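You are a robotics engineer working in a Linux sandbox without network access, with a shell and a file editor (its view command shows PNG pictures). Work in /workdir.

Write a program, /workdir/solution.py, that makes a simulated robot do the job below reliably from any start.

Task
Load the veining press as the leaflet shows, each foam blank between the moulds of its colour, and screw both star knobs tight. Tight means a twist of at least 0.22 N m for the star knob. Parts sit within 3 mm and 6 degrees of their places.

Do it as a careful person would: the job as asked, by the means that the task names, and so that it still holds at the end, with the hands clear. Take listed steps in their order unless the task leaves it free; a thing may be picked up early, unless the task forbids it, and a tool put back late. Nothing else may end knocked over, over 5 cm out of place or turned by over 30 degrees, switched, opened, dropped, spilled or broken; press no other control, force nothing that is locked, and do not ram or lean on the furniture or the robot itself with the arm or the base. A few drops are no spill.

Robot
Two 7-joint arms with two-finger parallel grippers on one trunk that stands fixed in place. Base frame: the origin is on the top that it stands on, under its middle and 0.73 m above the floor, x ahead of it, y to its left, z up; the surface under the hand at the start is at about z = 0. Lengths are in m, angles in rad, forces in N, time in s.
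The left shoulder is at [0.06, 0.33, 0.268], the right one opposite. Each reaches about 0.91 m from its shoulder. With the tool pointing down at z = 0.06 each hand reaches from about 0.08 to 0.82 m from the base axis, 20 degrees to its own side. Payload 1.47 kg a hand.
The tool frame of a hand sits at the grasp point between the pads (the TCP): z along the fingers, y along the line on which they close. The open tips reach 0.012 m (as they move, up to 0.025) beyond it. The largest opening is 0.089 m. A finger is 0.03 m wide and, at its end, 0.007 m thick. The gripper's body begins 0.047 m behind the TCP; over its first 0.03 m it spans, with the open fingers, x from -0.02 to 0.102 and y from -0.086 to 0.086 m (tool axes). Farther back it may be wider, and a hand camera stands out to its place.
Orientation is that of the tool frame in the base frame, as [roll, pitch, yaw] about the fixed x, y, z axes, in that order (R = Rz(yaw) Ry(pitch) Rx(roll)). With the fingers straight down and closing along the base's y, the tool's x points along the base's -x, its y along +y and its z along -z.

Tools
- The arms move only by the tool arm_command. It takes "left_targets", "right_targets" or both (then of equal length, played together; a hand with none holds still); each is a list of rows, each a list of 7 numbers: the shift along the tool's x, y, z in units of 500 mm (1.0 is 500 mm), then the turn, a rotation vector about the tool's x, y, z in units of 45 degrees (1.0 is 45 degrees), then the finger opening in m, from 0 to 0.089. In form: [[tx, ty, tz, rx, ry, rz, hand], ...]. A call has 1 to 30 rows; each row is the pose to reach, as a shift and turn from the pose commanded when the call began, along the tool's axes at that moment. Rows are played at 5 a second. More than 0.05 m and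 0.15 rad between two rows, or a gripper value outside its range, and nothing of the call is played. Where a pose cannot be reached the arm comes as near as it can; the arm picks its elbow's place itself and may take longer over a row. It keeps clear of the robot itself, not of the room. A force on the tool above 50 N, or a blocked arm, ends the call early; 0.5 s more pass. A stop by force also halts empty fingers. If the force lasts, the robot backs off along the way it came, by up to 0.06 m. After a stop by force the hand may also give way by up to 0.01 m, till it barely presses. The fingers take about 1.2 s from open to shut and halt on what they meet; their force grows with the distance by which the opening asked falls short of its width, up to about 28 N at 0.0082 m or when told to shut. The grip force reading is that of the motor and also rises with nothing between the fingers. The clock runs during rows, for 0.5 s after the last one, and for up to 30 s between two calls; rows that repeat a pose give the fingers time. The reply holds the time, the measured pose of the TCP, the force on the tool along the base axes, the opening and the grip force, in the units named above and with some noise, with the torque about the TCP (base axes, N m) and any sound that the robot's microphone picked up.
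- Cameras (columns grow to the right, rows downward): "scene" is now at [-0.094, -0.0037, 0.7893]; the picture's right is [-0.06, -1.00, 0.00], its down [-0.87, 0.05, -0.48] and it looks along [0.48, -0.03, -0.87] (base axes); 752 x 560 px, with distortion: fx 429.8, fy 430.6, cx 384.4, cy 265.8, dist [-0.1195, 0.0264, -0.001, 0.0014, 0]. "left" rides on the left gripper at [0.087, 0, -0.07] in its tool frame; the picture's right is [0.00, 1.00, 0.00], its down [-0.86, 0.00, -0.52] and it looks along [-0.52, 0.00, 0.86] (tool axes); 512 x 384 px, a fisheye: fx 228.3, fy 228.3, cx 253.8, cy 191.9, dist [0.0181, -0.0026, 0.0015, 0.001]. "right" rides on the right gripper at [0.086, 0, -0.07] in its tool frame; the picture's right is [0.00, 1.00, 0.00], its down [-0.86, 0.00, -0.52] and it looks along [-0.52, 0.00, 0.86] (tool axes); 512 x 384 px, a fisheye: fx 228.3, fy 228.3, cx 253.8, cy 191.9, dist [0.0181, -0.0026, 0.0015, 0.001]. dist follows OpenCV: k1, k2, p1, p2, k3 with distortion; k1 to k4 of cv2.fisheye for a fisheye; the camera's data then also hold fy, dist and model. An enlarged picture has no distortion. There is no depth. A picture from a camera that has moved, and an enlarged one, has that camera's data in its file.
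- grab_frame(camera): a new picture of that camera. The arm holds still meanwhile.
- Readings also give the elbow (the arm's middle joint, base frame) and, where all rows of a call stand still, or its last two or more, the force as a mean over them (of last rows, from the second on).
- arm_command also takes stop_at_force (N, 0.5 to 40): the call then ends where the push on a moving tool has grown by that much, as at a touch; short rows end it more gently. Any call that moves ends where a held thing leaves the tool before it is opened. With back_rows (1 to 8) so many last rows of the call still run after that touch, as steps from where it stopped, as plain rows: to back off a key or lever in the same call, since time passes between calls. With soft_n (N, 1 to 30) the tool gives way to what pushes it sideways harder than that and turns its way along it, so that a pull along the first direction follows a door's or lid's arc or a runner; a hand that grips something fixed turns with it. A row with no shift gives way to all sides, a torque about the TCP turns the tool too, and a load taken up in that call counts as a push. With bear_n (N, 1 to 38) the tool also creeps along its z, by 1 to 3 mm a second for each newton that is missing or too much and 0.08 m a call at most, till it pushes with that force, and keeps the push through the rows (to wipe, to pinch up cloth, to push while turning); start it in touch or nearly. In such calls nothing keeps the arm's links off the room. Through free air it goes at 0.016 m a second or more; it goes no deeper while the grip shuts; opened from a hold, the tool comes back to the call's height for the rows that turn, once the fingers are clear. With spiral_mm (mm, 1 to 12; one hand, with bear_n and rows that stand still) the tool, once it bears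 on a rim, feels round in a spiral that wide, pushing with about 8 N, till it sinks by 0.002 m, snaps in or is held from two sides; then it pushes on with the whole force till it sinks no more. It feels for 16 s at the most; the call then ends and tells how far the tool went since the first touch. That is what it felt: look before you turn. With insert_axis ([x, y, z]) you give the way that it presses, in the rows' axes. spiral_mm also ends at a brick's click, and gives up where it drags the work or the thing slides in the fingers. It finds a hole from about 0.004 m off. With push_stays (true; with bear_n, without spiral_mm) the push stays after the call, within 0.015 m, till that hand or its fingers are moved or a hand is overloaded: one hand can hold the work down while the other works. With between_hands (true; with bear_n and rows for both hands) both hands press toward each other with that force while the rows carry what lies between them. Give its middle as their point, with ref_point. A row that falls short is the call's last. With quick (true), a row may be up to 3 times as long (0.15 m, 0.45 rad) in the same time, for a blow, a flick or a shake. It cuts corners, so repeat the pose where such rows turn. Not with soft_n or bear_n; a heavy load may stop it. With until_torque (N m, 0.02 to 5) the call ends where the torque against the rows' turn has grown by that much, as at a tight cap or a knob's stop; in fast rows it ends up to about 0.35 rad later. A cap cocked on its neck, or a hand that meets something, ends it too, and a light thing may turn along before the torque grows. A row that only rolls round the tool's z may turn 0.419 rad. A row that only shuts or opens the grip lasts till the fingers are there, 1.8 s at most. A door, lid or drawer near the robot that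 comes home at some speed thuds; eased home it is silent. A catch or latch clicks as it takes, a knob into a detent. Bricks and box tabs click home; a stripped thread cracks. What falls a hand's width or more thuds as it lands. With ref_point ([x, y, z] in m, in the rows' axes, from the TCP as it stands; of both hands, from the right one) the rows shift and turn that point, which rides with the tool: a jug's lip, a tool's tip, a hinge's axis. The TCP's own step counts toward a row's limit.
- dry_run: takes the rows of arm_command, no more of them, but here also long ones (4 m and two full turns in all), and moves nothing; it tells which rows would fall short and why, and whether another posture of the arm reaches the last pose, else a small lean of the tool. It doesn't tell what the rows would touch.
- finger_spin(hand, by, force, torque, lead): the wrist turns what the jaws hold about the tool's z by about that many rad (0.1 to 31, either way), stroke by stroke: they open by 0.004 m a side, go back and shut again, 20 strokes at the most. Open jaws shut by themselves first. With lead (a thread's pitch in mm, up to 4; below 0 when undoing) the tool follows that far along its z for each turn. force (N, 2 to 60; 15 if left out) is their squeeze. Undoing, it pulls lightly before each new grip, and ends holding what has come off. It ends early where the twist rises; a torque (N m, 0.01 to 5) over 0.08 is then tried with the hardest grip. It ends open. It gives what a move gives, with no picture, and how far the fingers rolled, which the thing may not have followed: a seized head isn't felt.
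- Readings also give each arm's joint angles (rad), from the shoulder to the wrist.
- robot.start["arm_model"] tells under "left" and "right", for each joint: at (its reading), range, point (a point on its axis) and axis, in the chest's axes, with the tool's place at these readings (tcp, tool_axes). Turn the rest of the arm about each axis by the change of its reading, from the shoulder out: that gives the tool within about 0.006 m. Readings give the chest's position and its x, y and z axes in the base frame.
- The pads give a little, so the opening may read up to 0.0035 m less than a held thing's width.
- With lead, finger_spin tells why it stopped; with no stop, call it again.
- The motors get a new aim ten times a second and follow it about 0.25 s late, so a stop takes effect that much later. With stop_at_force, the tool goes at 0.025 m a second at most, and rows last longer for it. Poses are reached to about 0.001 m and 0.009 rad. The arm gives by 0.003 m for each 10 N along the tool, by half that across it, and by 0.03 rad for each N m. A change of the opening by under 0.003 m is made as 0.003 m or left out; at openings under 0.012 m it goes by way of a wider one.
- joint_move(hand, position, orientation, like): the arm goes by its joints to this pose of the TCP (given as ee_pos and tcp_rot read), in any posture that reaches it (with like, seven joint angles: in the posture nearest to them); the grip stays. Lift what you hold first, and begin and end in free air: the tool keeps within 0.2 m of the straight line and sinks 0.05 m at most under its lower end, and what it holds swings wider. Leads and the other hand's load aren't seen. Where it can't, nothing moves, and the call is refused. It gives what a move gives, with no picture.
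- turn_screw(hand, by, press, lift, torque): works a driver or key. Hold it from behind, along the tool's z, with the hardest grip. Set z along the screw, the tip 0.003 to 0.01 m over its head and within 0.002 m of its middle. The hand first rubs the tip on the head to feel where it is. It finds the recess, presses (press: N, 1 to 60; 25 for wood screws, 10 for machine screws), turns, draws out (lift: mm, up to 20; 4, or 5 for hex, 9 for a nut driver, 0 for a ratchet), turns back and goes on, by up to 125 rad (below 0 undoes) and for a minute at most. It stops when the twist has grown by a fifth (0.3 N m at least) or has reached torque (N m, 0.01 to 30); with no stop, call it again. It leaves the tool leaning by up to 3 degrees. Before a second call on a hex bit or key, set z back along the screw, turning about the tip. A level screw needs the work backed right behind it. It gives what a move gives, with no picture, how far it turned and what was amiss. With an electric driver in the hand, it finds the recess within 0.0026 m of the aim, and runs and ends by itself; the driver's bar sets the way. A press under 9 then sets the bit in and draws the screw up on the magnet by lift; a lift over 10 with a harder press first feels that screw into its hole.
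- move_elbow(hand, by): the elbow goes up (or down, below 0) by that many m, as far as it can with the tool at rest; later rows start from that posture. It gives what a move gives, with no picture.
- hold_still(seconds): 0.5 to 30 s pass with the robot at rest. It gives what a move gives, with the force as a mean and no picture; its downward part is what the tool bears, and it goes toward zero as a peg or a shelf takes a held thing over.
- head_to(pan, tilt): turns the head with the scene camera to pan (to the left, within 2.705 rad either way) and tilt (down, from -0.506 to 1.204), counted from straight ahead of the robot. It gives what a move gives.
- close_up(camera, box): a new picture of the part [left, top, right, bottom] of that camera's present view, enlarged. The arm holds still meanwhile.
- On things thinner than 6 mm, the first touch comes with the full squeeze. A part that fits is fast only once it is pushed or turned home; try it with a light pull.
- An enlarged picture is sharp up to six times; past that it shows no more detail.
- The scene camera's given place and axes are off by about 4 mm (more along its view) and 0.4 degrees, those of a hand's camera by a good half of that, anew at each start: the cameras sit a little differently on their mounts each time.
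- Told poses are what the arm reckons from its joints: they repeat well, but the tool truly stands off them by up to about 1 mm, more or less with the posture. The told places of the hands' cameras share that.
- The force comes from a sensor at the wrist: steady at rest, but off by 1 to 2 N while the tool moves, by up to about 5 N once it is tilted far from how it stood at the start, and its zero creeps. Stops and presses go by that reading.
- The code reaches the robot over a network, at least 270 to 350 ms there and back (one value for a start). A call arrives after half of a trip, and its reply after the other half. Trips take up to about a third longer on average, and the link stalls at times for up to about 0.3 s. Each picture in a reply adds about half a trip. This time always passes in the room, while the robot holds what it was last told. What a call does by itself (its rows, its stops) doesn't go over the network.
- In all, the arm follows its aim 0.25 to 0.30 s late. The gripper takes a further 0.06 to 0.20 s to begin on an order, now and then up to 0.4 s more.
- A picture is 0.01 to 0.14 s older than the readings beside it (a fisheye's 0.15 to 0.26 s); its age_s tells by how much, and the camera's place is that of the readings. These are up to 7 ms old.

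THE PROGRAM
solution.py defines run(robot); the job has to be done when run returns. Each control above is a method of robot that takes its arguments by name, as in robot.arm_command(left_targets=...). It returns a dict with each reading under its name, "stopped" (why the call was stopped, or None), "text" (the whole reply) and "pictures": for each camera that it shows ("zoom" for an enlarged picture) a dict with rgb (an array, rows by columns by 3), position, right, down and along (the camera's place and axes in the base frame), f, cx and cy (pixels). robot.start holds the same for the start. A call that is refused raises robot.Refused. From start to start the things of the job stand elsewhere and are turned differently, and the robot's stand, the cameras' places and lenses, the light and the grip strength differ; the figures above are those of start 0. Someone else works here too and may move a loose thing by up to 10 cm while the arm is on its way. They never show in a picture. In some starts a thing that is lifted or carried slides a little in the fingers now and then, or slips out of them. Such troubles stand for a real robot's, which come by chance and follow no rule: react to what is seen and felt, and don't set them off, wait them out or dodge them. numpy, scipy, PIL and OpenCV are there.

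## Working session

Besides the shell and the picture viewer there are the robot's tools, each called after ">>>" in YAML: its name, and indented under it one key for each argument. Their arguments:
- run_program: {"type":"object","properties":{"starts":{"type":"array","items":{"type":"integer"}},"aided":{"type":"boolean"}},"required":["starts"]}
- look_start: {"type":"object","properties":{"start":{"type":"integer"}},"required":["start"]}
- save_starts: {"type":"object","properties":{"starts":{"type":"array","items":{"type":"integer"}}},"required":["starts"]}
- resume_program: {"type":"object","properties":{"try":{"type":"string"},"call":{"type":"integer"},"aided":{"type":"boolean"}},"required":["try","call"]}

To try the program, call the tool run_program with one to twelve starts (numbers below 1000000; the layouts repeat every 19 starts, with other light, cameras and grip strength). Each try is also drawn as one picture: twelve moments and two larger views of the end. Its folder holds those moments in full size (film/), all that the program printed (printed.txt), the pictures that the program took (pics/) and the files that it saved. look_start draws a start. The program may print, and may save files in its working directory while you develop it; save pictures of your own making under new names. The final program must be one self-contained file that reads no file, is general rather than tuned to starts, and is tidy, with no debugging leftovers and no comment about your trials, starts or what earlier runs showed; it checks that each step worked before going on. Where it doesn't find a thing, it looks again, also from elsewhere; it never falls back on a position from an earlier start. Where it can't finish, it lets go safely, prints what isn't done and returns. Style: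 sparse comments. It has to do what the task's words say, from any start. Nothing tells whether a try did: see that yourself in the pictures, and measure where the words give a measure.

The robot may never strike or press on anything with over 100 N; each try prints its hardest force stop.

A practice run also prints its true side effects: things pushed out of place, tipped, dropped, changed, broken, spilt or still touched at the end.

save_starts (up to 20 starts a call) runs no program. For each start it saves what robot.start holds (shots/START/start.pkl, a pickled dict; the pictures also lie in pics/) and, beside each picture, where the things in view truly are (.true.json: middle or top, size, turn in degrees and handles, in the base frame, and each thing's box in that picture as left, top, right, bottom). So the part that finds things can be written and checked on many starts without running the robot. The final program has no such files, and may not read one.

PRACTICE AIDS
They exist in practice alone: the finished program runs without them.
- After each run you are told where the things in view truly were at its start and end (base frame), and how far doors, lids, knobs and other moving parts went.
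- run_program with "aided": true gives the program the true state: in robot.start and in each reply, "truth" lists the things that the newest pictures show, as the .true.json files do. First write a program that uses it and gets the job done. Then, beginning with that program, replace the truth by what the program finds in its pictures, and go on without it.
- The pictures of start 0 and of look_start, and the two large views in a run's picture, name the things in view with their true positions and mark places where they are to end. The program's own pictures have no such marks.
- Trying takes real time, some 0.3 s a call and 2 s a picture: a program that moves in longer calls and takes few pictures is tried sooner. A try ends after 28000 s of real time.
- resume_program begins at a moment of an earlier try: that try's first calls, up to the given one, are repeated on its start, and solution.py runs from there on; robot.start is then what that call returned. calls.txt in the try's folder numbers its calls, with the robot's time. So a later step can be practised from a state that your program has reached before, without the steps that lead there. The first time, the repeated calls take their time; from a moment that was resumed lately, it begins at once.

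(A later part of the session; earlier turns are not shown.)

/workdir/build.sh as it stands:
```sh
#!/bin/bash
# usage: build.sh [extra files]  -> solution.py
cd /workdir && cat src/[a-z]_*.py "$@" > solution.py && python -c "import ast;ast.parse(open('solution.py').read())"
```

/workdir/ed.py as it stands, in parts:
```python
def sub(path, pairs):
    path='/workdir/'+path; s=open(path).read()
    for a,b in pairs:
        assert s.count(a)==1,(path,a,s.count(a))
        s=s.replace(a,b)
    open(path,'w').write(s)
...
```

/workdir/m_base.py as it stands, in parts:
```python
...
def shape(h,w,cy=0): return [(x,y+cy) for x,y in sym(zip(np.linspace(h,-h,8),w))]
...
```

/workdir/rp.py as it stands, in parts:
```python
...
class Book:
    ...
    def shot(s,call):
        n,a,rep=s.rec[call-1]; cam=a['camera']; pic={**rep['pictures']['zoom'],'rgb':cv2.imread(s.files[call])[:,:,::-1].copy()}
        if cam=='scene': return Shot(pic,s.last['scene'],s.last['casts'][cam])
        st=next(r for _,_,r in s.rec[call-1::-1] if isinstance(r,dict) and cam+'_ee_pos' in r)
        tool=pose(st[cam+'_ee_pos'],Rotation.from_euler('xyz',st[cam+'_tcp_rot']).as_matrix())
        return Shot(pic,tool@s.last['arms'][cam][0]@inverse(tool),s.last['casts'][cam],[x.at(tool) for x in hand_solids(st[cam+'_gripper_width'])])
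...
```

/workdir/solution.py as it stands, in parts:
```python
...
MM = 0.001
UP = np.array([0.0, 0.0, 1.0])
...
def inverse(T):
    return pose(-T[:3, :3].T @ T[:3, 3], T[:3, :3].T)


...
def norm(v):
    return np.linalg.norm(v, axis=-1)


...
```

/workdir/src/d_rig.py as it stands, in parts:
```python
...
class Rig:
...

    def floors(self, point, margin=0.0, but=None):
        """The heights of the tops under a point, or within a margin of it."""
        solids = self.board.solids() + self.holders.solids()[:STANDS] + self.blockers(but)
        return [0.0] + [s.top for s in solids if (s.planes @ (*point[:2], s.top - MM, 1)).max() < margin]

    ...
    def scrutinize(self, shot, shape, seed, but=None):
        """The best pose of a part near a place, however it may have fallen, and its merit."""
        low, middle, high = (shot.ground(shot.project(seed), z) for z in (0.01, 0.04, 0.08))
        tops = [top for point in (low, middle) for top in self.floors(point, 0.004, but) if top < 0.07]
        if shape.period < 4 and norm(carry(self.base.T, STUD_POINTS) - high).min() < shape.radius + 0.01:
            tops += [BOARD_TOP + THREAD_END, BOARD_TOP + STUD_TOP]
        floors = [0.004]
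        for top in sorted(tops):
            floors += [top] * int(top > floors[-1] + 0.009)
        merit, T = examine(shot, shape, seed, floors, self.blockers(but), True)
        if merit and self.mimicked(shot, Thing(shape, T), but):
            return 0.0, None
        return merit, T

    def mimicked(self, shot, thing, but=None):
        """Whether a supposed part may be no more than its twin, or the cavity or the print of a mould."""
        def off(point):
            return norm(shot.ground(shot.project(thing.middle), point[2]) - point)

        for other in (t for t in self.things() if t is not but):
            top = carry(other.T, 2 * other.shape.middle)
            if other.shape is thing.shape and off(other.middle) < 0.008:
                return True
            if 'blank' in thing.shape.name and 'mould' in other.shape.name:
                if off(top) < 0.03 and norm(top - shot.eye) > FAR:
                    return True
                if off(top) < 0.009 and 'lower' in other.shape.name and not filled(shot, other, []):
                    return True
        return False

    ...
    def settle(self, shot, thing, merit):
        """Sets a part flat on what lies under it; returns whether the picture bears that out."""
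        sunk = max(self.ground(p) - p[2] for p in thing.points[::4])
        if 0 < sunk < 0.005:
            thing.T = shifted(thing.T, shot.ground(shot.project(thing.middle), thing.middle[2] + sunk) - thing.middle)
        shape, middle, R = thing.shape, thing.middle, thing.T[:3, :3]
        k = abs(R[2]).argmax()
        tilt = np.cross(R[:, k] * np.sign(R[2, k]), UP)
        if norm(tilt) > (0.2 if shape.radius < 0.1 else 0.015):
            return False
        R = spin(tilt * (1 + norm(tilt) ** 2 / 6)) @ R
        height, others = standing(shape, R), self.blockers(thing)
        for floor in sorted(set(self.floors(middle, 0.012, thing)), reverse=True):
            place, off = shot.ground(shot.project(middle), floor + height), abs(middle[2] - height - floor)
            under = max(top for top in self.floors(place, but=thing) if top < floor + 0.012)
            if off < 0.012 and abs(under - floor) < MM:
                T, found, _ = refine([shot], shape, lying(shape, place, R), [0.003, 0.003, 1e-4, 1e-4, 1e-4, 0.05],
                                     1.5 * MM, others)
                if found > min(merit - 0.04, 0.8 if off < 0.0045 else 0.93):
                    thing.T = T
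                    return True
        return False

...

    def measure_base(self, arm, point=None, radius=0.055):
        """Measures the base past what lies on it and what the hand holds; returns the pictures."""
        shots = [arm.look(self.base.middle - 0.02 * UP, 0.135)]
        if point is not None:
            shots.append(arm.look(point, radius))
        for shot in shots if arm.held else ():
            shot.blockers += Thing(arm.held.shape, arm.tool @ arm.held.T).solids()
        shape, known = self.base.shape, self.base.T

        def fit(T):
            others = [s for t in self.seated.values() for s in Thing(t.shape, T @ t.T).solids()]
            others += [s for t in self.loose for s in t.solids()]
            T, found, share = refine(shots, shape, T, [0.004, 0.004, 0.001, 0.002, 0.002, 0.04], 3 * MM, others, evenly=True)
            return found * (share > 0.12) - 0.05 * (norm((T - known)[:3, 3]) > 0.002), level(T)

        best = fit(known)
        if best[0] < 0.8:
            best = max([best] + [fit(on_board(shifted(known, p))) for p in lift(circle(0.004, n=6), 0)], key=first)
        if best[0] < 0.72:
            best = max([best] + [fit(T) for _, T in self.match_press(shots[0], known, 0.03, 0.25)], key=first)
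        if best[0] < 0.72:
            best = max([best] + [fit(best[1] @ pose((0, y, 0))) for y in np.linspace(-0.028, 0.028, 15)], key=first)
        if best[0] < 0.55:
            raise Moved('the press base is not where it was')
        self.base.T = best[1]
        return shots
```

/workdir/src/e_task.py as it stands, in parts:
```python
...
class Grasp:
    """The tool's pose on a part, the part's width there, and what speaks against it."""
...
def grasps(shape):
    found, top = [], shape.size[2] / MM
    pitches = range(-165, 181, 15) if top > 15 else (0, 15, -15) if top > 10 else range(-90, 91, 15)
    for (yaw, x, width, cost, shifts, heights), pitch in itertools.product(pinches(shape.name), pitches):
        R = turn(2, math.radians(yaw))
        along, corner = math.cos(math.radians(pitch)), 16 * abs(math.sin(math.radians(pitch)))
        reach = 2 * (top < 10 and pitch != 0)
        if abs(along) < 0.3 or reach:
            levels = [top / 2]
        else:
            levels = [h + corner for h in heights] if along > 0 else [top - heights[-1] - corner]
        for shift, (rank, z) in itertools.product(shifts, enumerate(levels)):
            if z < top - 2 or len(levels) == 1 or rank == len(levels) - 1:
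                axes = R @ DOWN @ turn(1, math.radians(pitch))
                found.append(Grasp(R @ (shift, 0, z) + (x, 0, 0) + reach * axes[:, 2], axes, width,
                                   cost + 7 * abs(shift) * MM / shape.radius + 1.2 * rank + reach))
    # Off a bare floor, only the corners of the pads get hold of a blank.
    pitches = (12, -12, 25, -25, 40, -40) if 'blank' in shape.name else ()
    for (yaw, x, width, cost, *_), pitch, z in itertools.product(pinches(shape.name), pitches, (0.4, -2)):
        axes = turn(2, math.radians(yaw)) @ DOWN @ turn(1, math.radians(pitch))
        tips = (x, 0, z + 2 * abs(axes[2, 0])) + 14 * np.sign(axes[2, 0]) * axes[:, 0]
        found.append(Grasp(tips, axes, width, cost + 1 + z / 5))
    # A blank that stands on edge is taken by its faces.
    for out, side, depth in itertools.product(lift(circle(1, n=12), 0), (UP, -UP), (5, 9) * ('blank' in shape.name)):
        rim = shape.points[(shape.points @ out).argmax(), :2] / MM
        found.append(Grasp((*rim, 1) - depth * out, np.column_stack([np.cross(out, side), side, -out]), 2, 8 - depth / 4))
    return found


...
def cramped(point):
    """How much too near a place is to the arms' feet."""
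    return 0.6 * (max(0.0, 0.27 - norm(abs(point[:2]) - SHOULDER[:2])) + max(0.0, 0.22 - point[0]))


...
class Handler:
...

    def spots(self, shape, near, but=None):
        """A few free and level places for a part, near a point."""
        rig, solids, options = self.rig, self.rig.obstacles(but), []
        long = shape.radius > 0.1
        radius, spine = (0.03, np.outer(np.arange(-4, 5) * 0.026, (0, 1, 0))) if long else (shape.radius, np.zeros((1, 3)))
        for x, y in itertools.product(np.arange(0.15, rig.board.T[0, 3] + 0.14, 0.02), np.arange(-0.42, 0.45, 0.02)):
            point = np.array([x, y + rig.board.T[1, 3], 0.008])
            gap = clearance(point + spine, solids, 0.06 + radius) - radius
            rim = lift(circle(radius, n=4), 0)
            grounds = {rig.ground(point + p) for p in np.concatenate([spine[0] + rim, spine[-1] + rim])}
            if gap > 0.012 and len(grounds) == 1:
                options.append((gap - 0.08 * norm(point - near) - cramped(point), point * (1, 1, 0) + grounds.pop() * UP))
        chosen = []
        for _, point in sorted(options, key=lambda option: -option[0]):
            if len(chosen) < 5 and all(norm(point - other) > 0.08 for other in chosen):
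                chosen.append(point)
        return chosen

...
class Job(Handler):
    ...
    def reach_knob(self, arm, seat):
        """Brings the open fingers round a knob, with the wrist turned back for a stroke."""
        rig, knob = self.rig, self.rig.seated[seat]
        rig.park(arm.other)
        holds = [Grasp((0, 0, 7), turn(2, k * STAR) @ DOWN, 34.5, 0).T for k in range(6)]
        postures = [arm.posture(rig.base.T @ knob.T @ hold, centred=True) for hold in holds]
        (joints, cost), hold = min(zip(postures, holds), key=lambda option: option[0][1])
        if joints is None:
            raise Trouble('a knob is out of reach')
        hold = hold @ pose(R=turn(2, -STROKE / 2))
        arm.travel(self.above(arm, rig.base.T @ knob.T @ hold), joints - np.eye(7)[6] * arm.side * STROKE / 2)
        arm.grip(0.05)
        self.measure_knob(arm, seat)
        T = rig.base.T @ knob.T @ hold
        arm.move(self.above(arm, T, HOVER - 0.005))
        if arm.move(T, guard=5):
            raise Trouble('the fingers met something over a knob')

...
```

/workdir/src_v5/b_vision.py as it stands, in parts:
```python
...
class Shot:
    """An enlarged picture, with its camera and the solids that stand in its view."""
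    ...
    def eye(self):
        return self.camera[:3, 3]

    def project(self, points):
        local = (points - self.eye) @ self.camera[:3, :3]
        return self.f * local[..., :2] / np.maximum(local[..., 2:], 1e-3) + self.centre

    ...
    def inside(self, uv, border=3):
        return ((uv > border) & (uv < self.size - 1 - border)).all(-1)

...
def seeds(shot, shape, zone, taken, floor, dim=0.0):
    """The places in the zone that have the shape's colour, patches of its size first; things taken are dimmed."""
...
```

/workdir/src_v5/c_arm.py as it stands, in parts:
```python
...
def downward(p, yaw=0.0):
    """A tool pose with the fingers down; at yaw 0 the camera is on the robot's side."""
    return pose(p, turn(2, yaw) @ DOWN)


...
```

```bash
cd /workdir && cat src/c_arm.py
```

```text
# ---------------------------------------------------------------- the arms

SHOULDER = np.array([0.06, 0.33, 0.2679])
UPPER_ARM, FOREARM = np.array([0.0525, 0, 0.293]), np.array([-0.0775, 0, 0.3425])
WRIST, TOOL = np.array([-0.076, 0, 0.097]), 0.1498
HALF_TURN, DOWN = np.diag([-1.0, -1.0, 1.0]), np.diag([-1.0, 1.0, -1.0])
JOINT_RANGE = (-2.6, -1.7, -2.0, 0.55, -1.7, 0.15, -3), (2.6, 1.7, 2.0, 3.08, 1.7, 2.9, 3)
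WIDEST = 0.089
GIVE = 0.0003  # m/N along the tool
HAND_BALLS = np.array([(0, 0, -0.2, 0.05), (0, 0, -0.12, 0.055), (0, 0.045, -0.065, 0.04), (0, -0.045, -0.065, 0.04),
                       (0.087, 0, -0.08, 0.03), (-0.04, 0, -0.1, 0.03), (0, 0.035, 0, 0.028), (0, -0.035, 0, 0.028)])
BALL_RADII = np.append([0.062, 0.05, 0.05, 0.058, 0.058, 0.055, 0.05, 0.05, 0.05], HAND_BALLS[:, 3])


class Trouble(Exception):
    """A step did not work; it may on another attempt."""


class Declined(Trouble):
    """The robot refused a call."""


class Moved(Trouble):
    """The press has to be found again."""


def downward(p, yaw=0.0):
    """A tool pose with the fingers down; at yaw 0 the camera is on the robot's side."""
    return pose(p, turn(2, yaw) @ DOWN)


def tip_depth(opening):
    return math.sqrt(0.055 ** 2 - (opening / 2 - 0.009) ** 2) - 0.0299


def box_points(xs, ys, zs, step):
    axes = [np.linspace(a, b, math.ceil(abs(b - a) / step) + 1) for a, b in (xs, ys, zs)]
    return np.stack(np.meshgrid(*axes), -1).reshape(-1, 3)


FINGER = ((0, 7), (4, 7.5), (8, 8.5), (14, 11), (20, 13), (30, 17), (40, 21), (50, 27), (60, 34), (75, 48))
# palm, bracket, housing, camera, junction box, wrist
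HAND_BOXES = MM * np.array([((-21, 21), (-50, 50), (-62, -42)), ((21, 45), (-30, 30), (-62, -46)),
                            ((-38, 38), (-55, 55), (-120, -62)), ((30, 108), (-22, 22), (-100, -58)),
                            ((-62, -38), (-35, 35), (-120, -78)), ((-60, 60), (-60, 60), (-200, -120))])
BODY_SOLIDS = [Solid(box_points(*box, 1)) for box in HAND_BOXES]
BODY = np.concatenate([box_points(*box, 0.014 if box[2, 1] > -0.1 else 0.04) for box in HAND_BOXES])


def finger_points(opening, side, step=0.0055):
    return np.concatenate([box_points((-0.016, 0.016), side * (opening / 2 + np.array([0, thick * MM])),
                                      [tip_depth(opening) - up * MM] * 2, step) for up, thick in FINGER])


@functools.lru_cache(64)
def hand_points(opening):
    return np.concatenate([finger_points(opening, 1), finger_points(opening, -1), BODY])


def hand_solids(opening):
    palm = Solid(box_points((-0.022, 0.022), (-0.06, 0.06), (-0.08, -0.041), 1))
    return [Solid(finger_points(opening - 0.002, side, 1)) for side in (1, -1)] + [palm]


def links(side, q):
    """The tool's place and axes and the balls that enclose the arm, for rows of joint angles."""
    shoulder = SHOULDER * (1, -side, 1)
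    R2 = turn(2, side * q[:, 0]) @ turn(1, q[:, 1])
    R3 = R2 @ turn(2, side * q[:, 2])
    R4 = R3 @ turn(1, q[:, 3])
    R6 = R4 @ turn(2, side * q[:, 4]) @ turn(1, q[:, 5])
    R = R6 @ turn(2, side * q[:, 6]) @ HALF_TURN
    elbow = shoulder + R3 @ UPPER_ARM
    wrist = elbow + R4 @ FOREARM
    tcp = wrist + R6 @ WRIST + R[..., 2] * TOOL
    housing = elbow - side * 0.075 * R4[..., 1]
    balls = [shoulder + side * 0.07 * R2[..., 1], 0.6 * shoulder + 0.4 * elbow, 0.3 * shoulder + 0.7 * elbow,
             elbow, housing, 0.7 * housing + 0.3 * wrist, 0.35 * housing + 0.65 * wrist,
             wrist + 0.04 * R6[..., 1], wrist - 0.04 * R6[..., 1]]
    return tcp, R, np.stack(balls + [tcp + R @ b for b in HAND_BALLS[:, :3]], 1)


def solutions(side, T):
    """The joint angles that reach a tool pose with the wrist bent down, in steps of the last joint."""
    q7 = np.linspace(-2.9, 2.9, 233)
    R6 = T[:3, :3] @ HALF_TURN @ turn(2, -side * q7)
    d = T[:3, 3] - T[:3, 2] * TOOL - R6 @ WRIST - SHOULDER * (1, -side, 1)
    a, b = norm(UPPER_ARM), norm(FOREARM)
    straight = math.atan2(UPPER_ARM[0], UPPER_ARM[2]) - math.atan2(FOREARM[0], FOREARM[2])
    with np.errstate(invalid='ignore'):
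        q4 = straight + np.arccos((norm(d) ** 2 - a * a - b * b) / (2 * a * b))
        d4 = turn(1, -q4) @ UPPER_ARM + FOREARM
        d6 = np.einsum('nji,nj->ni', R6, d)
        q6 = wrap(-np.arccos(d4[:, 2] / np.hypot(d6[:, 0], d6[:, 2])) - np.arctan2(d6[:, 0], d6[:, 2]))
    d5 = np.einsum('nij,nj->ni', turn(1, q6), d6)
    q5 = wrap(np.arctan2(0, d4[:, 0]) - np.arctan2(d5[:, 1], d5[:, 0]))
    R3 = R6 @ turn(1, -q6) @ turn(2, -q5) @ turn(1, -q4)
    q = np.concatenate([np.stack([side * np.arctan2(lean * R3[:, 1, 2], lean * R3[:, 0, 2]),
                                  lean * np.arccos(R3[:, 2, 2].clip(-1, 1)),
                                  side * np.arctan2(lean * R3[:, 2, 1], -lean * R3[:, 2, 0]), q4, side * q5, q6, q7], 1)
                        for lean in (1, -1)])
    upright = abs(q[:, 1]) < 0.03  # there the first and the third joint share one axis
    q[upright, 0], q[upright, 2] = wrap(q[upright, 0] + q[upright, 2]), 0
    return q[(q > JOINT_RANGE[0]).all(1) & (q < JOINT_RANGE[1]).all(1)]


def strain(q):
    """How far postures are from an easy one, with the elbow up and no joint near its end."""
    over = np.maximum(abs(q) - (1.5, 1.0, 0, 2.85, 0, 2.3, 2.2), 0)
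    return over ** 2 @ (3, 2, 0.7, 25, 0.2, 3, 4)


class Arm:
    def __init__(self, rig, name):
        self.rig, self.name, self.side = rig, name, 1 if name == 'right' else -1
        self.aim, self.opening = self.tool, min(self.width, WIDEST)
        self.correction = np.eye(4)
        self.held, self.held_width = None, 0.0
        self.parked = self.joints
        picture = rig.robot.start['pictures'][name]
        self.lens = picture
        self.mount = inverse(self.tool) @ Shot(picture).told

    def reading(self, key):
        return np.array(self.rig.state[f'{self.name}_{key}'], float)

    @property
    def tool(self):
        return pose(self.reading('ee_pos'), Rotation.from_euler('xyz', self.reading('tcp_rot')).as_matrix())

    @property
    def joints(self):
        return self.reading('joint angles')

    @property
    def width(self):
        return float(self.reading('gripper_width'))

    @property
    def other(self):
        return self.rig.arms['left' if self.name == 'right' else 'right']

    def room(self, q, others):
        """The least distance of each posture from the walls, the mast, the other arm and the arm's own foot."""
        balls = links(self.side, q)[2]
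        low, high = self.rig.walls
        gaps = [np.minimum(balls - low, high - balls)[..., :2].min(2) - BALL_RADII,
                balls[:, :10, 2] - BALL_RADII[:10] - 0.07, norm(balls[..., :2]) - 0.06 - BALL_RADII]
        for side in (1, -1):
            foot = balls[:, 7:] - SHOULDER * (1, side, 1)
            foot[..., 2] = np.maximum(foot[..., 2], 0)
            gaps.append(norm(foot) - 0.06 - BALL_RADII[7:])
        theirs = links(-self.side, others[None])[2][0]
        gaps.append((norm(balls[:, :, None] - theirs) - BALL_RADII).min(2) - BALL_RADII)
        gaps.append((norm(balls[:, 9:, None] - balls[:, None, :3]) - BALL_RADII[:3]).min(2) - BALL_RADII[9:] + 0.015)
        return np.concatenate(gaps, 1).min(1)

    def posture(self, T, near=None, centred=False):
        """The best joint angles for a tool pose, with the other arm parked, and their cost."""
        q = solutions(self.side, T)
        if len(q):
            cost = strain(q) if near is None else 0.2 * strain(q) + 3 * norm(q - near) ** 2
            cost = cost + 3 * centred * q[:, 6] ** 2
            order = np.argsort(cost)[:160]
            q, room = q[order], self.room(q[order], self.other.parked)
            cost = np.where(room > 0.012, cost[order] + 40 * np.maximum(0.035 - room, 0), np.inf)
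            if np.isfinite(cost.min()):
                return q[cost.argmin()], cost.min()
        return None, np.inf

    def path_room(self, start, end, solids):
        """The least room for the arm between two postures; -1 where the hand would stray or hit something."""
        share = np.linspace(0, 1, max(6, math.ceil(abs(end - start).max() / 0.04)))[:, None]
        q = start + share * (end - start)
        places, axes, _ = links(self.side, q)
        line = places[0] + share * (places[-1] - places[0])
        if norm(places[:, None] - line).min(1).max() > 0.17 or places[:, 2].min() < line[:, 2].min() - 0.04:
            return -1
        points = hand_points(self.opening)[::3]
        if self.held:
            points = np.concatenate([points, self.held.points[::3]])
        gaps = [min(clearance(p, solids), p[:, 2].min() - 0.02)
                for p in (carry(pose(*link), points) for link in zip(places, axes))]
        if min(gaps) < min(0.012, gaps[0] - 0.002, gaps[-1] - 0.002):
            return -1
        room = self.room(q, self.other.joints)
        return room.min() + max(0.0, 0.015 - room[0])

    def route(self, T, near, fewest):
        """The poses and postures on a clear way to a pose, with no fewer stops than that."""
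        start, goal = self.joints, self.posture(T, near)[0]
        if goal is None:
            raise Trouble('a pose is out of reach')
        here, solids, halfway = self.tool, self.rig.obstacles(), (start + goal) / 2
        middle = pose((here + T)[:3, 3] / 2 + (0.04, 0, 0.03), links(self.side, halfway[None])[1][0])
        home = downward((0.36, -self.side * 0.2, 0.26), self.side * math.pi / 2)
        steps = (0, 0, 0.1), (0.08, 0, 0.06)
        stops = [*((shifted(here, by), start) for by in steps), (middle, halfway), (home, None),
                 *((shifted(T, by), goal) for by in steps[::-1])]
        stops = [(V, self.posture(V, like)[0]) for V, like in stops]
        stops = [(here, start)] + [stop for stop in stops if stop[1] is not None] + [(T, goal)]
        room = functools.cache(lambda a, b: self.path_room(stops[a][1], stops[b][1], solids))
        last = len(stops) - 1
        for margin, n in itertools.product((0.011, 0.002), range(fewest, last)):
            for vias in itertools.combinations(range(1, last), n):
                if all(room(a, b) > margin for a, b in zip((0, *vias), (*vias, last))):
                    return [stops[k] for k in (*vias, last)]
        raise Trouble('there is no clear way')

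    def travel(self, T, near=None, detours=0):
        """Goes by the joints to a pose in free air."""
        for V, q in self.route(T, near, detours):
            try:
                reply = self.rig.call('joint_move', hand=self.name, position=V[:3, 3].tolist(), like=q.tolist(),
                                      orientation=Rotation.from_matrix(V[:3, :3]).as_euler('xyz').tolist())
            except Declined:
                if detours == 2:
                    raise
                return self.travel(T, near, detours + 1)
            self.aim = self.tool
            self.check_hold()
            if reply['stopped'] or norm(self.aim[:3, 3] - V[:3, 3]) > 0.006:
                raise Trouble(f'the {self.name} arm did not arrive')

    def row(self, T, opening=None):
        step = inverse(self.aim) @ T
        return [*(step[:3, 3] / 0.5).tolist(), *(spin_of(step[:3, :3]) / (math.pi / 4)).tolist(),
                float(self.opening if opening is None else opening)]

    def play(self, rows, end, **options):
        """Plays rows that lead to the pose end; returns why they stopped, or None."""
        stop = self.rig.call('arm_command', **{self.name + '_targets': rows}, **options)['stopped']
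        miss = inverse(end) @ self.tool
        reached = not stop and norm(miss[:3, 3]) < 2.2 * MM and norm(spin_of(miss[:3, :3])) < 0.02
        self.aim = end if reached else self.tool
        return stop

    def move(self, T, guard=None, gently=0.0, step=0.02):
        """Moves straight to a pose, the last stretch gently; returns whether something stopped it."""
        shift, twist = T[:3, 3] - self.aim[:3, 3], spin_of(T[:3, :3] @ self.aim[:3, :3].T)
        slow = min(gently / max(norm(shift), 1e-6), 1.0)
        n = max(math.ceil(max(norm(shift) / step, norm(twist) / 0.12) * (1 - slow)), int(slow < 1))
        shares = [(1 - slow) * k / n for k in range(1, n + 1)]
        n = min(math.ceil(slow * norm(shift) / (1.3 * MM)), 30 - n)
        shares += [1 - slow + slow * k / n for k in range(1, n + 1)]
        rows = [self.row(partway(self.aim, T, share)) for share in shares or [1]]
        stop = self.play(rows, T, **({'stop_at_force': guard} if guard else {}))
        self.check_hold()
        if not stop and norm(self.tool[:3, 3] - T[:3, 3]) > 0.005:
            raise Trouble(f'the {self.name} arm fell short')
        return bool(stop)

    def roll(self, angle, step, push=0.0, before=(), after=(), **options):
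        """Pushes along the tool's z and rolls round it, between two lists of openings; returns whether it stopped."""
        n = math.ceil(abs(angle) / step)
        self.opening = before[-1] if before else self.opening
        rows = [[0, 0, 0, 0, 0, 0, opening] for opening in before]
        rows += [[0, 0, push / 0.5, 0, 0, angle * k / n / (math.pi / 4), self.opening] for k in range(n + 1)]
        rows += [rows[-1][:6] + [opening] for opening in after]
        self.opening = rows[-1][6]
        return bool(self.play(rows, self.aim @ pose((0, 0, push), turn(2, angle)), **options))

    def bear(self, **options):
        """Lets the tool creep along its z for a moment."""
        self.play([self.row(self.aim)] * 7, self.aim, **options)
        self.aim = self.tool
        self.check_hold()

    def grip(self, opening, step=WIDEST):
        opening = float(np.clip(opening, 0, WIDEST))
        if abs(opening - self.opening) > 0.001:
            openings = np.linspace(self.opening, opening, max(1, int(abs(opening - self.opening) / step)) + 1)
            self.opening = opening
            self.play([self.row(self.aim, each) for each in openings[1:]], self.aim)

    def check_hold(self):
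        least = max(self.held_width - 0.004, 0.4 * self.held_width)
        if self.held and (self.width < least or self.reading('finger_force') < 2):
            name, self.held = self.held.shape.name, None
            self.rig.last_seen[name] = self.tool[:3, 3] * (1, 1, 0)
            raise Trouble(f'the {name} slipped out')

    def look(self, point, radius):
        """An enlarged picture of the ball of that radius round a point."""
        tool = self.tool
        x, y, z = local = carry(inverse(tool @ self.correction @ self.mount), point)
        off_axis = max(math.hypot(x, y), 1e-9)
        uv = self.lens['f'] * math.atan2(off_axis, z) / off_axis * local[:2] + (self.lens['cx'], self.lens['cy'])
        half = max(self.lens['f'] * math.atan(radius / norm(local)), 30)
        picture = self.rig.close_up(self.name, self.lens, uv, np.array([half, half]))
        blockers = [s.at(tool) for s in hand_solids(self.width)]
        return Shot(picture, tool @ self.correction @ inverse(tool), self.rig.casts[self.name], blockers)
```

```bash
cd /workdir && grep -n 'def inside' -A6 src/*.py; grep -n 'def refine' -A32 src/b_vision.py; grep -n 'def judge' -A2 src/b_vision.py; grep -n 'def detect' -A22 src/b_vision.py; sed -n 458,462p solution.py; sed -n 1,30p src/a_shapes.py
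```

```text
src/b_vision.py:36:    def inside(self, uv, border=3):
src/b_vision.py-37-        return ((uv > border) & (uv < self.size - 1 - border)).all(-1)
src/b_vision.py-38-
src/b_vision.py-39-    def sees_top(self, T):
src/b_vision.py-40-        view = carry(inverse(T), self.eye)
src/b_vision.py-41-        return view[2] > 0.4 * norm(view)
src/b_vision.py-42-
134:def refine(shots, shape, T, slack, reach=3 * MM, others=(), axes=np.eye(3), evenly=False):
135-    """Fits a pose to the edges; slack is how far it may stray along and about the axes.
136-
137-    Returns the pose, the share of the edges in view that were found, and the share in view.
138-    With evenly, the edges along the shape and those across it count alike.
139-    """
140-    start, centre = T, carry(T, shape.middle)
141-    prior = np.diag(1 / np.asarray(slack, float) ** 2)
142-    x = np.zeros(6)
143-
144-    def placed(x):
145-        R = spin(axes @ x[3:])
146-        return pose(centre + axes @ x[:3] + R @ (start[:3, 3] - centre), R @ start[:3, :3])
147-
148-    for stage in (reach, reach / 2, min(reach / 4, 0.7 * MM)):
149-        traces = [Trace(shot, shape, T, stage, others) for shot in shots]
150-        share = max(t.share for t in traces)
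151-        traces = [t for t in traces if len(t.points) >= 8]
152-        if not traces:
153-            return T, 0.0, share
154-        for shrink in (0.6, 0.45, 0.35, 0.25):
155-            H, g = prior.copy(), -prior @ x
156-            for t in traces:
157-                spread = t.reach * shrink
158-                gaps, strength = t.match(T, spread)
159-                pull = t.pull(T)
160-                J = np.hstack([pull @ axes, np.cross((t.points - shape.middle) @ T[:3, :3].T, pull) @ axes])
161-                w = t.weight * strength / (1 + (gaps / spread) ** 2) ** 2 / (0.5 + (0.25 * MM / t.pixel) ** 2 + spread ** 2)
162-                H += J.T @ (J * w[:, None])
163-                g += J.T @ (gaps * w)
164-            x = x + np.linalg.solve(H, g)
165-            T = placed(x)
166-    hits, weight, pull = (np.concatenate(rows) for rows in zip(*[(t.hits(T), t.weight, t.pull(T)) for t in traces]))
318:def judge(shot, shape, T, others=()):
319-    """Refines a guess; returns its merit (0 where it is not this shape) and its pose."""
320-    near = norm(T[:3, 3] - shot.eye) < FAR
410:def detect(shot, shape, zone, taken, floor=0.009):
411-    """All that look like this shape in the zone, beside the solids taken, as (merit, thing)."""
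412-    found, taken = [], list(taken)
413-    for seed in itertools.islice(seeds(shot, shape, zone, taken, floor), 30):
414-        merit, T = examine(shot, shape, seed, [floor])
415-        if merit > 0.72:
416-            found.append((merit, Thing(shape, T)))
417-            if merit > 0.85:
418-                taken += found[-1][1].solids()
419-    return found
        points = carry(T, self.points)
        uv = self.shot.project(points)
        return np.stack([((self.shot.project(points + d * 1e-5) - uv) * self.normals).sum(1) for d in np.eye(3)], 1) / 1e-5

    def hits(self, T):
"""Loads the veining press as its leaflet shows and screws both star knobs tight.

Parts are found and measured by fitting their edges to enlarged pictures. Lengths
are in m, except in the drawings of the parts, which are in mm.
"""
import functools
import itertools
import math
from collections import namedtuple
from contextlib import suppress

import cv2
import numpy as np
from numpy.lib.stride_tricks import sliding_window_view
from scipy.optimize import least_squares
from scipy.spatial import ConvexHull
from scipy.spatial.transform import Rotation

MM = 0.001
UP = np.array([0.0, 0.0, 1.0])


# ---------------------------------------------------------------- geometry

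def turn(axis, angle):
    angle = np.asarray(angle, float)
    R = np.zeros(angle.shape + (3, 3))
    i, j = (axis + 1) % 3, (axis + 2) % 3
    R[..., axis, axis] = 1
    R[..., i, i] = R[..., j, j] = np.cos(angle)
```

```bash
cd /workdir && cat > t.py <<'E'
from ed import *
sub('src/b_vision.py',[
("""    def inside(self, uv, border=3):
        return ((uv > border) & (uv < self.size - 1 - border)).all(-1)""","""    def inside(self, uv):
        return ((uv > 3) & (uv < self.size - 4)).all(-1)"""),
("def refine(shots, shape, T, slack, reach=3 * MM,","def refine(shots, shape, T, slack, reach,"),
("def judge(shot, shape, T, others=()):","def judge(shot, shape, T, others):"),
("def detect(shot, shape, zone, taken, floor=0.009):","def detect(shot, shape, zone, taken):"),
("    found, taken = [], list(taken)\n    for seed in itertools.islice(seeds(shot, shape, zone, taken, floor), 30)","    found, taken, floor = [], list(taken), 0.009\n    for seed in itertools.islice(seeds(shot, shape, zone, taken, floor), 30)"),
("""                w = t.weight * strength / (1 + (gaps / spread) ** 2) ** 2 / (0.5 + (0.25 * MM / t.pixel) ** 2 + spread ** 2)
""","""                variance = 0.5 + (0.25 * MM / t.pixel) ** 2 + spread ** 2
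                w = t.weight * strength / (1 + (gaps / spread) ** 2) ** 2 / variance
"""),
("""        return np.stack([((self.shot.project(points + d * 1e-5) - uv) * self.normals).sum(1) for d in np.eye(3)], 1) / 1e-5
""","""        steps = [((self.shot.project(points + d * 1e-5) - uv) * self.normals).sum(1) for d in np.eye(3)]
        return np.stack(steps, 1) / 1e-5
"""),
])
sub('src/c_arm.py',[("def downward(p, yaw=0.0):","def downward(p, yaw):"),
("""        picture = rig.robot.start['pictures'][name]
        self.lens = picture
        self.mount = inverse(self.tool) @ Shot(picture).told
""","""        self.lens = rig.robot.start['pictures'][name]
        self.mount = inverse(self.tool) @ Shot(self.lens).told
""")])
sub('src/d_rig.py',[("def floors(self, point, margin=0.0, but=None):","def floors(self, point, but, margin=0.0):"),
("self.floors(point, 0.004, but)","self.floors(point, but, 0.004)"),("self.floors(middle, 0.012, thing)","self.floors(middle, thing, 0.012)"),("self.floors(place, but=thing)","self.floors(place, thing)"),
("def mimicked(self, shot, thing, but=None):","def mimicked(self, shot, thing, but):"),
("def measure_base(self, arm, point=None, radius=0.055):","def measure_base(self, arm, point, radius=0.055):"),
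("""            T, found, share = refine(shots, shape, T, [0.004, 0.004, 0.001, 0.002, 0.002, 0.04], 3 * MM, others, evenly=True)
""","""            T, found, share = refine(shots, shape, T, [0.004, 0.004, 0.001, 0.002, 0.002, 0.04], 3 * MM, others,
                                     evenly=True)
""")])
sub('src/e_task.py',[("def spots(self, shape, near, but=None):","def spots(self, shape, near, but):"),
("(joints, cost), hold = min(zip(postures","(joints, _), hold = min(zip(postures"),
("""        found.append(Grasp((*rim, 1) - depth * out, np.column_stack([np.cross(out, side), side, -out]), 2, 8 - depth / 4))
""","""        axes = np.column_stack([np.cross(out, side), side, -out])
        found.append(Grasp((*rim, 1) - depth * out, axes, 2, 8 - depth / 4))
"""),
("""        long = shape.radius > 0.1
        radius, spine = (0.03, np.outer(np.arange(-4, 5) * 0.026, (0, 1, 0))) if long else (shape.radius, np.zeros((1, 3)))
""","""        radius, links_out = (0.03, 4) if shape.radius > 0.1 else (shape.radius, 0)
        spine = np.outer(np.arange(-links_out, links_out + 1) * 0.026, (0, 1, 0))
""".replace('links_out','n')),
("""                options.append((gap - 0.08 * norm(point - near) - cramped(point), point * (1, 1, 0) + grounds.pop() * UP))
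""","""                merit = gap - 0.08 * norm(point - near) - cramped(point)
                options.append((merit, point * (1, 1, 0) + grounds.pop() * UP))
""")])
E
python t.py && ./build.sh && python lint.py; grep -n 'floors(' solution.py; grep -n '#' solution.py | cut -c1-150; sed -n 1,40p fuzz.py
```

```text
unused def run
1143:    def floors(self, point, but, margin=0.0):
1213:        tops = [top for point in (low, middle) for top in self.floors(point, but, 0.004) if top < 0.07]
1419:        for floor in sorted(set(self.floors(middle, thing, 0.012)), reverse=True):
1421:            under = max(top for top in self.floors(place, thing) if top < floor + 0.012)
23:# ---------------------------------------------------------------- geometry
145:# ---------------------------------------------------------------- the parts
147:# log(red / green), log(blue / green)
293:        self.views = 0  # close views that the pose rests on
336:# ---------------------------------------------------------------- pictures
338:FAR = 0.45  # the head is farther off than this, and a hand nearer
757:# ---------------------------------------------------------------- the arms
765:GIVE = 0.0003  # m/N along the tool
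798:# palm, bracket, housing, camera, junction box, wrist
858:    upright = abs(q[:, 1]) < 0.03  # there the first and the third joint share one axis
1050:# ---------------------------------------------------------------- what is where
1520:# ---------------------------------------------------------------- grasps
1568:    # Off a bare floor, only the corners of the pads get hold of a blank.
1574:    # A blank that stands on edge is taken by its faces.
1957:# ---------------------------------------------------------------- the job
1963:PATIENCE = 1500  # s for one step
1964:TWIST = 0.37  # N m, well over the 0.22 asked for
"""kinematic dry run of the whole job with perfect sight. usage: fuzz.py LEVEL seed..."""
from t4 import *
import multiprocessing, traceback
LIM=np.array([[-3.05,-2.02,-3.05,-.05,-3.05,-1.65,-3.05],[3.05,2.05,3.05,3.15,3.05,3.1,3.05]])
def fk(side,q): p,R,_=links(side,q[None]); return pose(p[0],R[0])
def err(A,B): return np.concatenate([B[:3,3]-A[:3,3],.2*spin_of(B[:3,:3]@A[:3,:3].T)])
def ik(side,q,T,n=4):
    for it in range(n):
        A=fk(side,q); e=err(A,T)
        if norm(e)<1e-5: break
        J=np.stack([err(A,fk(side,q+1e-5*d))/1e-5 for d in np.eye(7)],1)
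        q=np.clip(q+J.T@np.linalg.solve(J@J.T+1e-5*np.eye(6),e),*LIM)
    return q
class Sim:
    Refused=Ref
    def __init__(s,i):
        s.start=pickle.load(open(f'shots/{i}/start.pkl','rb')); s.q={h:np.array(s.start[h+'_joint angles']) for h in('left','right')}; s.width=0; s.held={'left':0,'right':0}; s.notes=[]; s.minroom=1; s.n=0
    def reply(s,h):
        T=fk(1 if h=='right' else -1,s.q[h]); s.n+=1
        return {h+'_ee_pos':T[:3,3],h+'_tcp_rot':Rotation.from_matrix(T[:3,:3]).as_euler('xyz'),h+'_joint angles':s.q[h],'stopped':None}
    def joint_move(s,hand,position,like,orientation):
        side=1 if hand=='right' else -1; q=s.q[hand]+np.linspace(0,1,30)[:,None]*(np.array(like)-s.q[hand]); p=links(side,q)[0]
        line=p[0]+np.linspace(0,1,60)[:,None]*(p[-1]-p[0])
        if norm(p[:,None]-line).min(1).max()>.2 or p[:,2].min()<min(p[0,2],p[-1,2])-.05: raise Ref('no way')
        s.q[hand]=ik(side,np.array(like),pose(position,Rotation.from_euler('xyz',orientation).as_matrix()),8); return s.reply(hand)
    def arm_command(s,**k):
        h='left' if 'left_targets' in k else 'right'; side=1 if h=='right' else -1; T0=s.job.rig.arms[h].aim; q=s.q[h]; rows=k[h+'_targets']
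        assert len(rows)<=30
        for r in rows:
            T=T0@pose(np.array(r[:3])*.5,spin(np.array(r[3:6])*math.pi/4))
            q=ik(side,q,T)
            a=s.job.rig.arms[h]; s.minroom=min(s.minroom,a.room(q[None],s.q[a.other.name])[0])
        s.q[h]=q; o=rows[-1][6]; w=s.width
        return {**s.reply(h),h+'_gripper_width':max(o,w),h+'_finger_force':20.*(o<w)}
def scatter(rig,rng,level):
    notes=[]
    for t in rng.permutation(rig.loose)[:3*(level>0)]:
        sh=t.shape
        for _ in range(200):
            R=sh.rests[rng.integers(len(sh.rests))] if level>1 else np.eye(3)
```

```bash
cd /workdir && export OMP_NUM_THREADS=1 OPENBLAS_NUM_THREADS=1; timeout 560 python fuzz.py 2 0-5 2>&1 | cut -c1-200 | tail -12; ./build.sh devlog.py
```

```text
2 OK llmR lpmL lbL12 pbL ulmL60 upmL60 sR15 sL15 bR wR wL kR kR15 room 12 12s ['upper leaf mould[217. 197.]u0', 'bar[ 417. -280.]u1', 'upper petal mould[360. 239.]u0'] upper petal mould: there is no c
6 of 6
```

```bash
cd /workdir && ./build.sh devlog.py && grep -c 'burdened' solution.py && ls runs | tail -3
```

```text
2
037_start112
037_start113
037_start114
```

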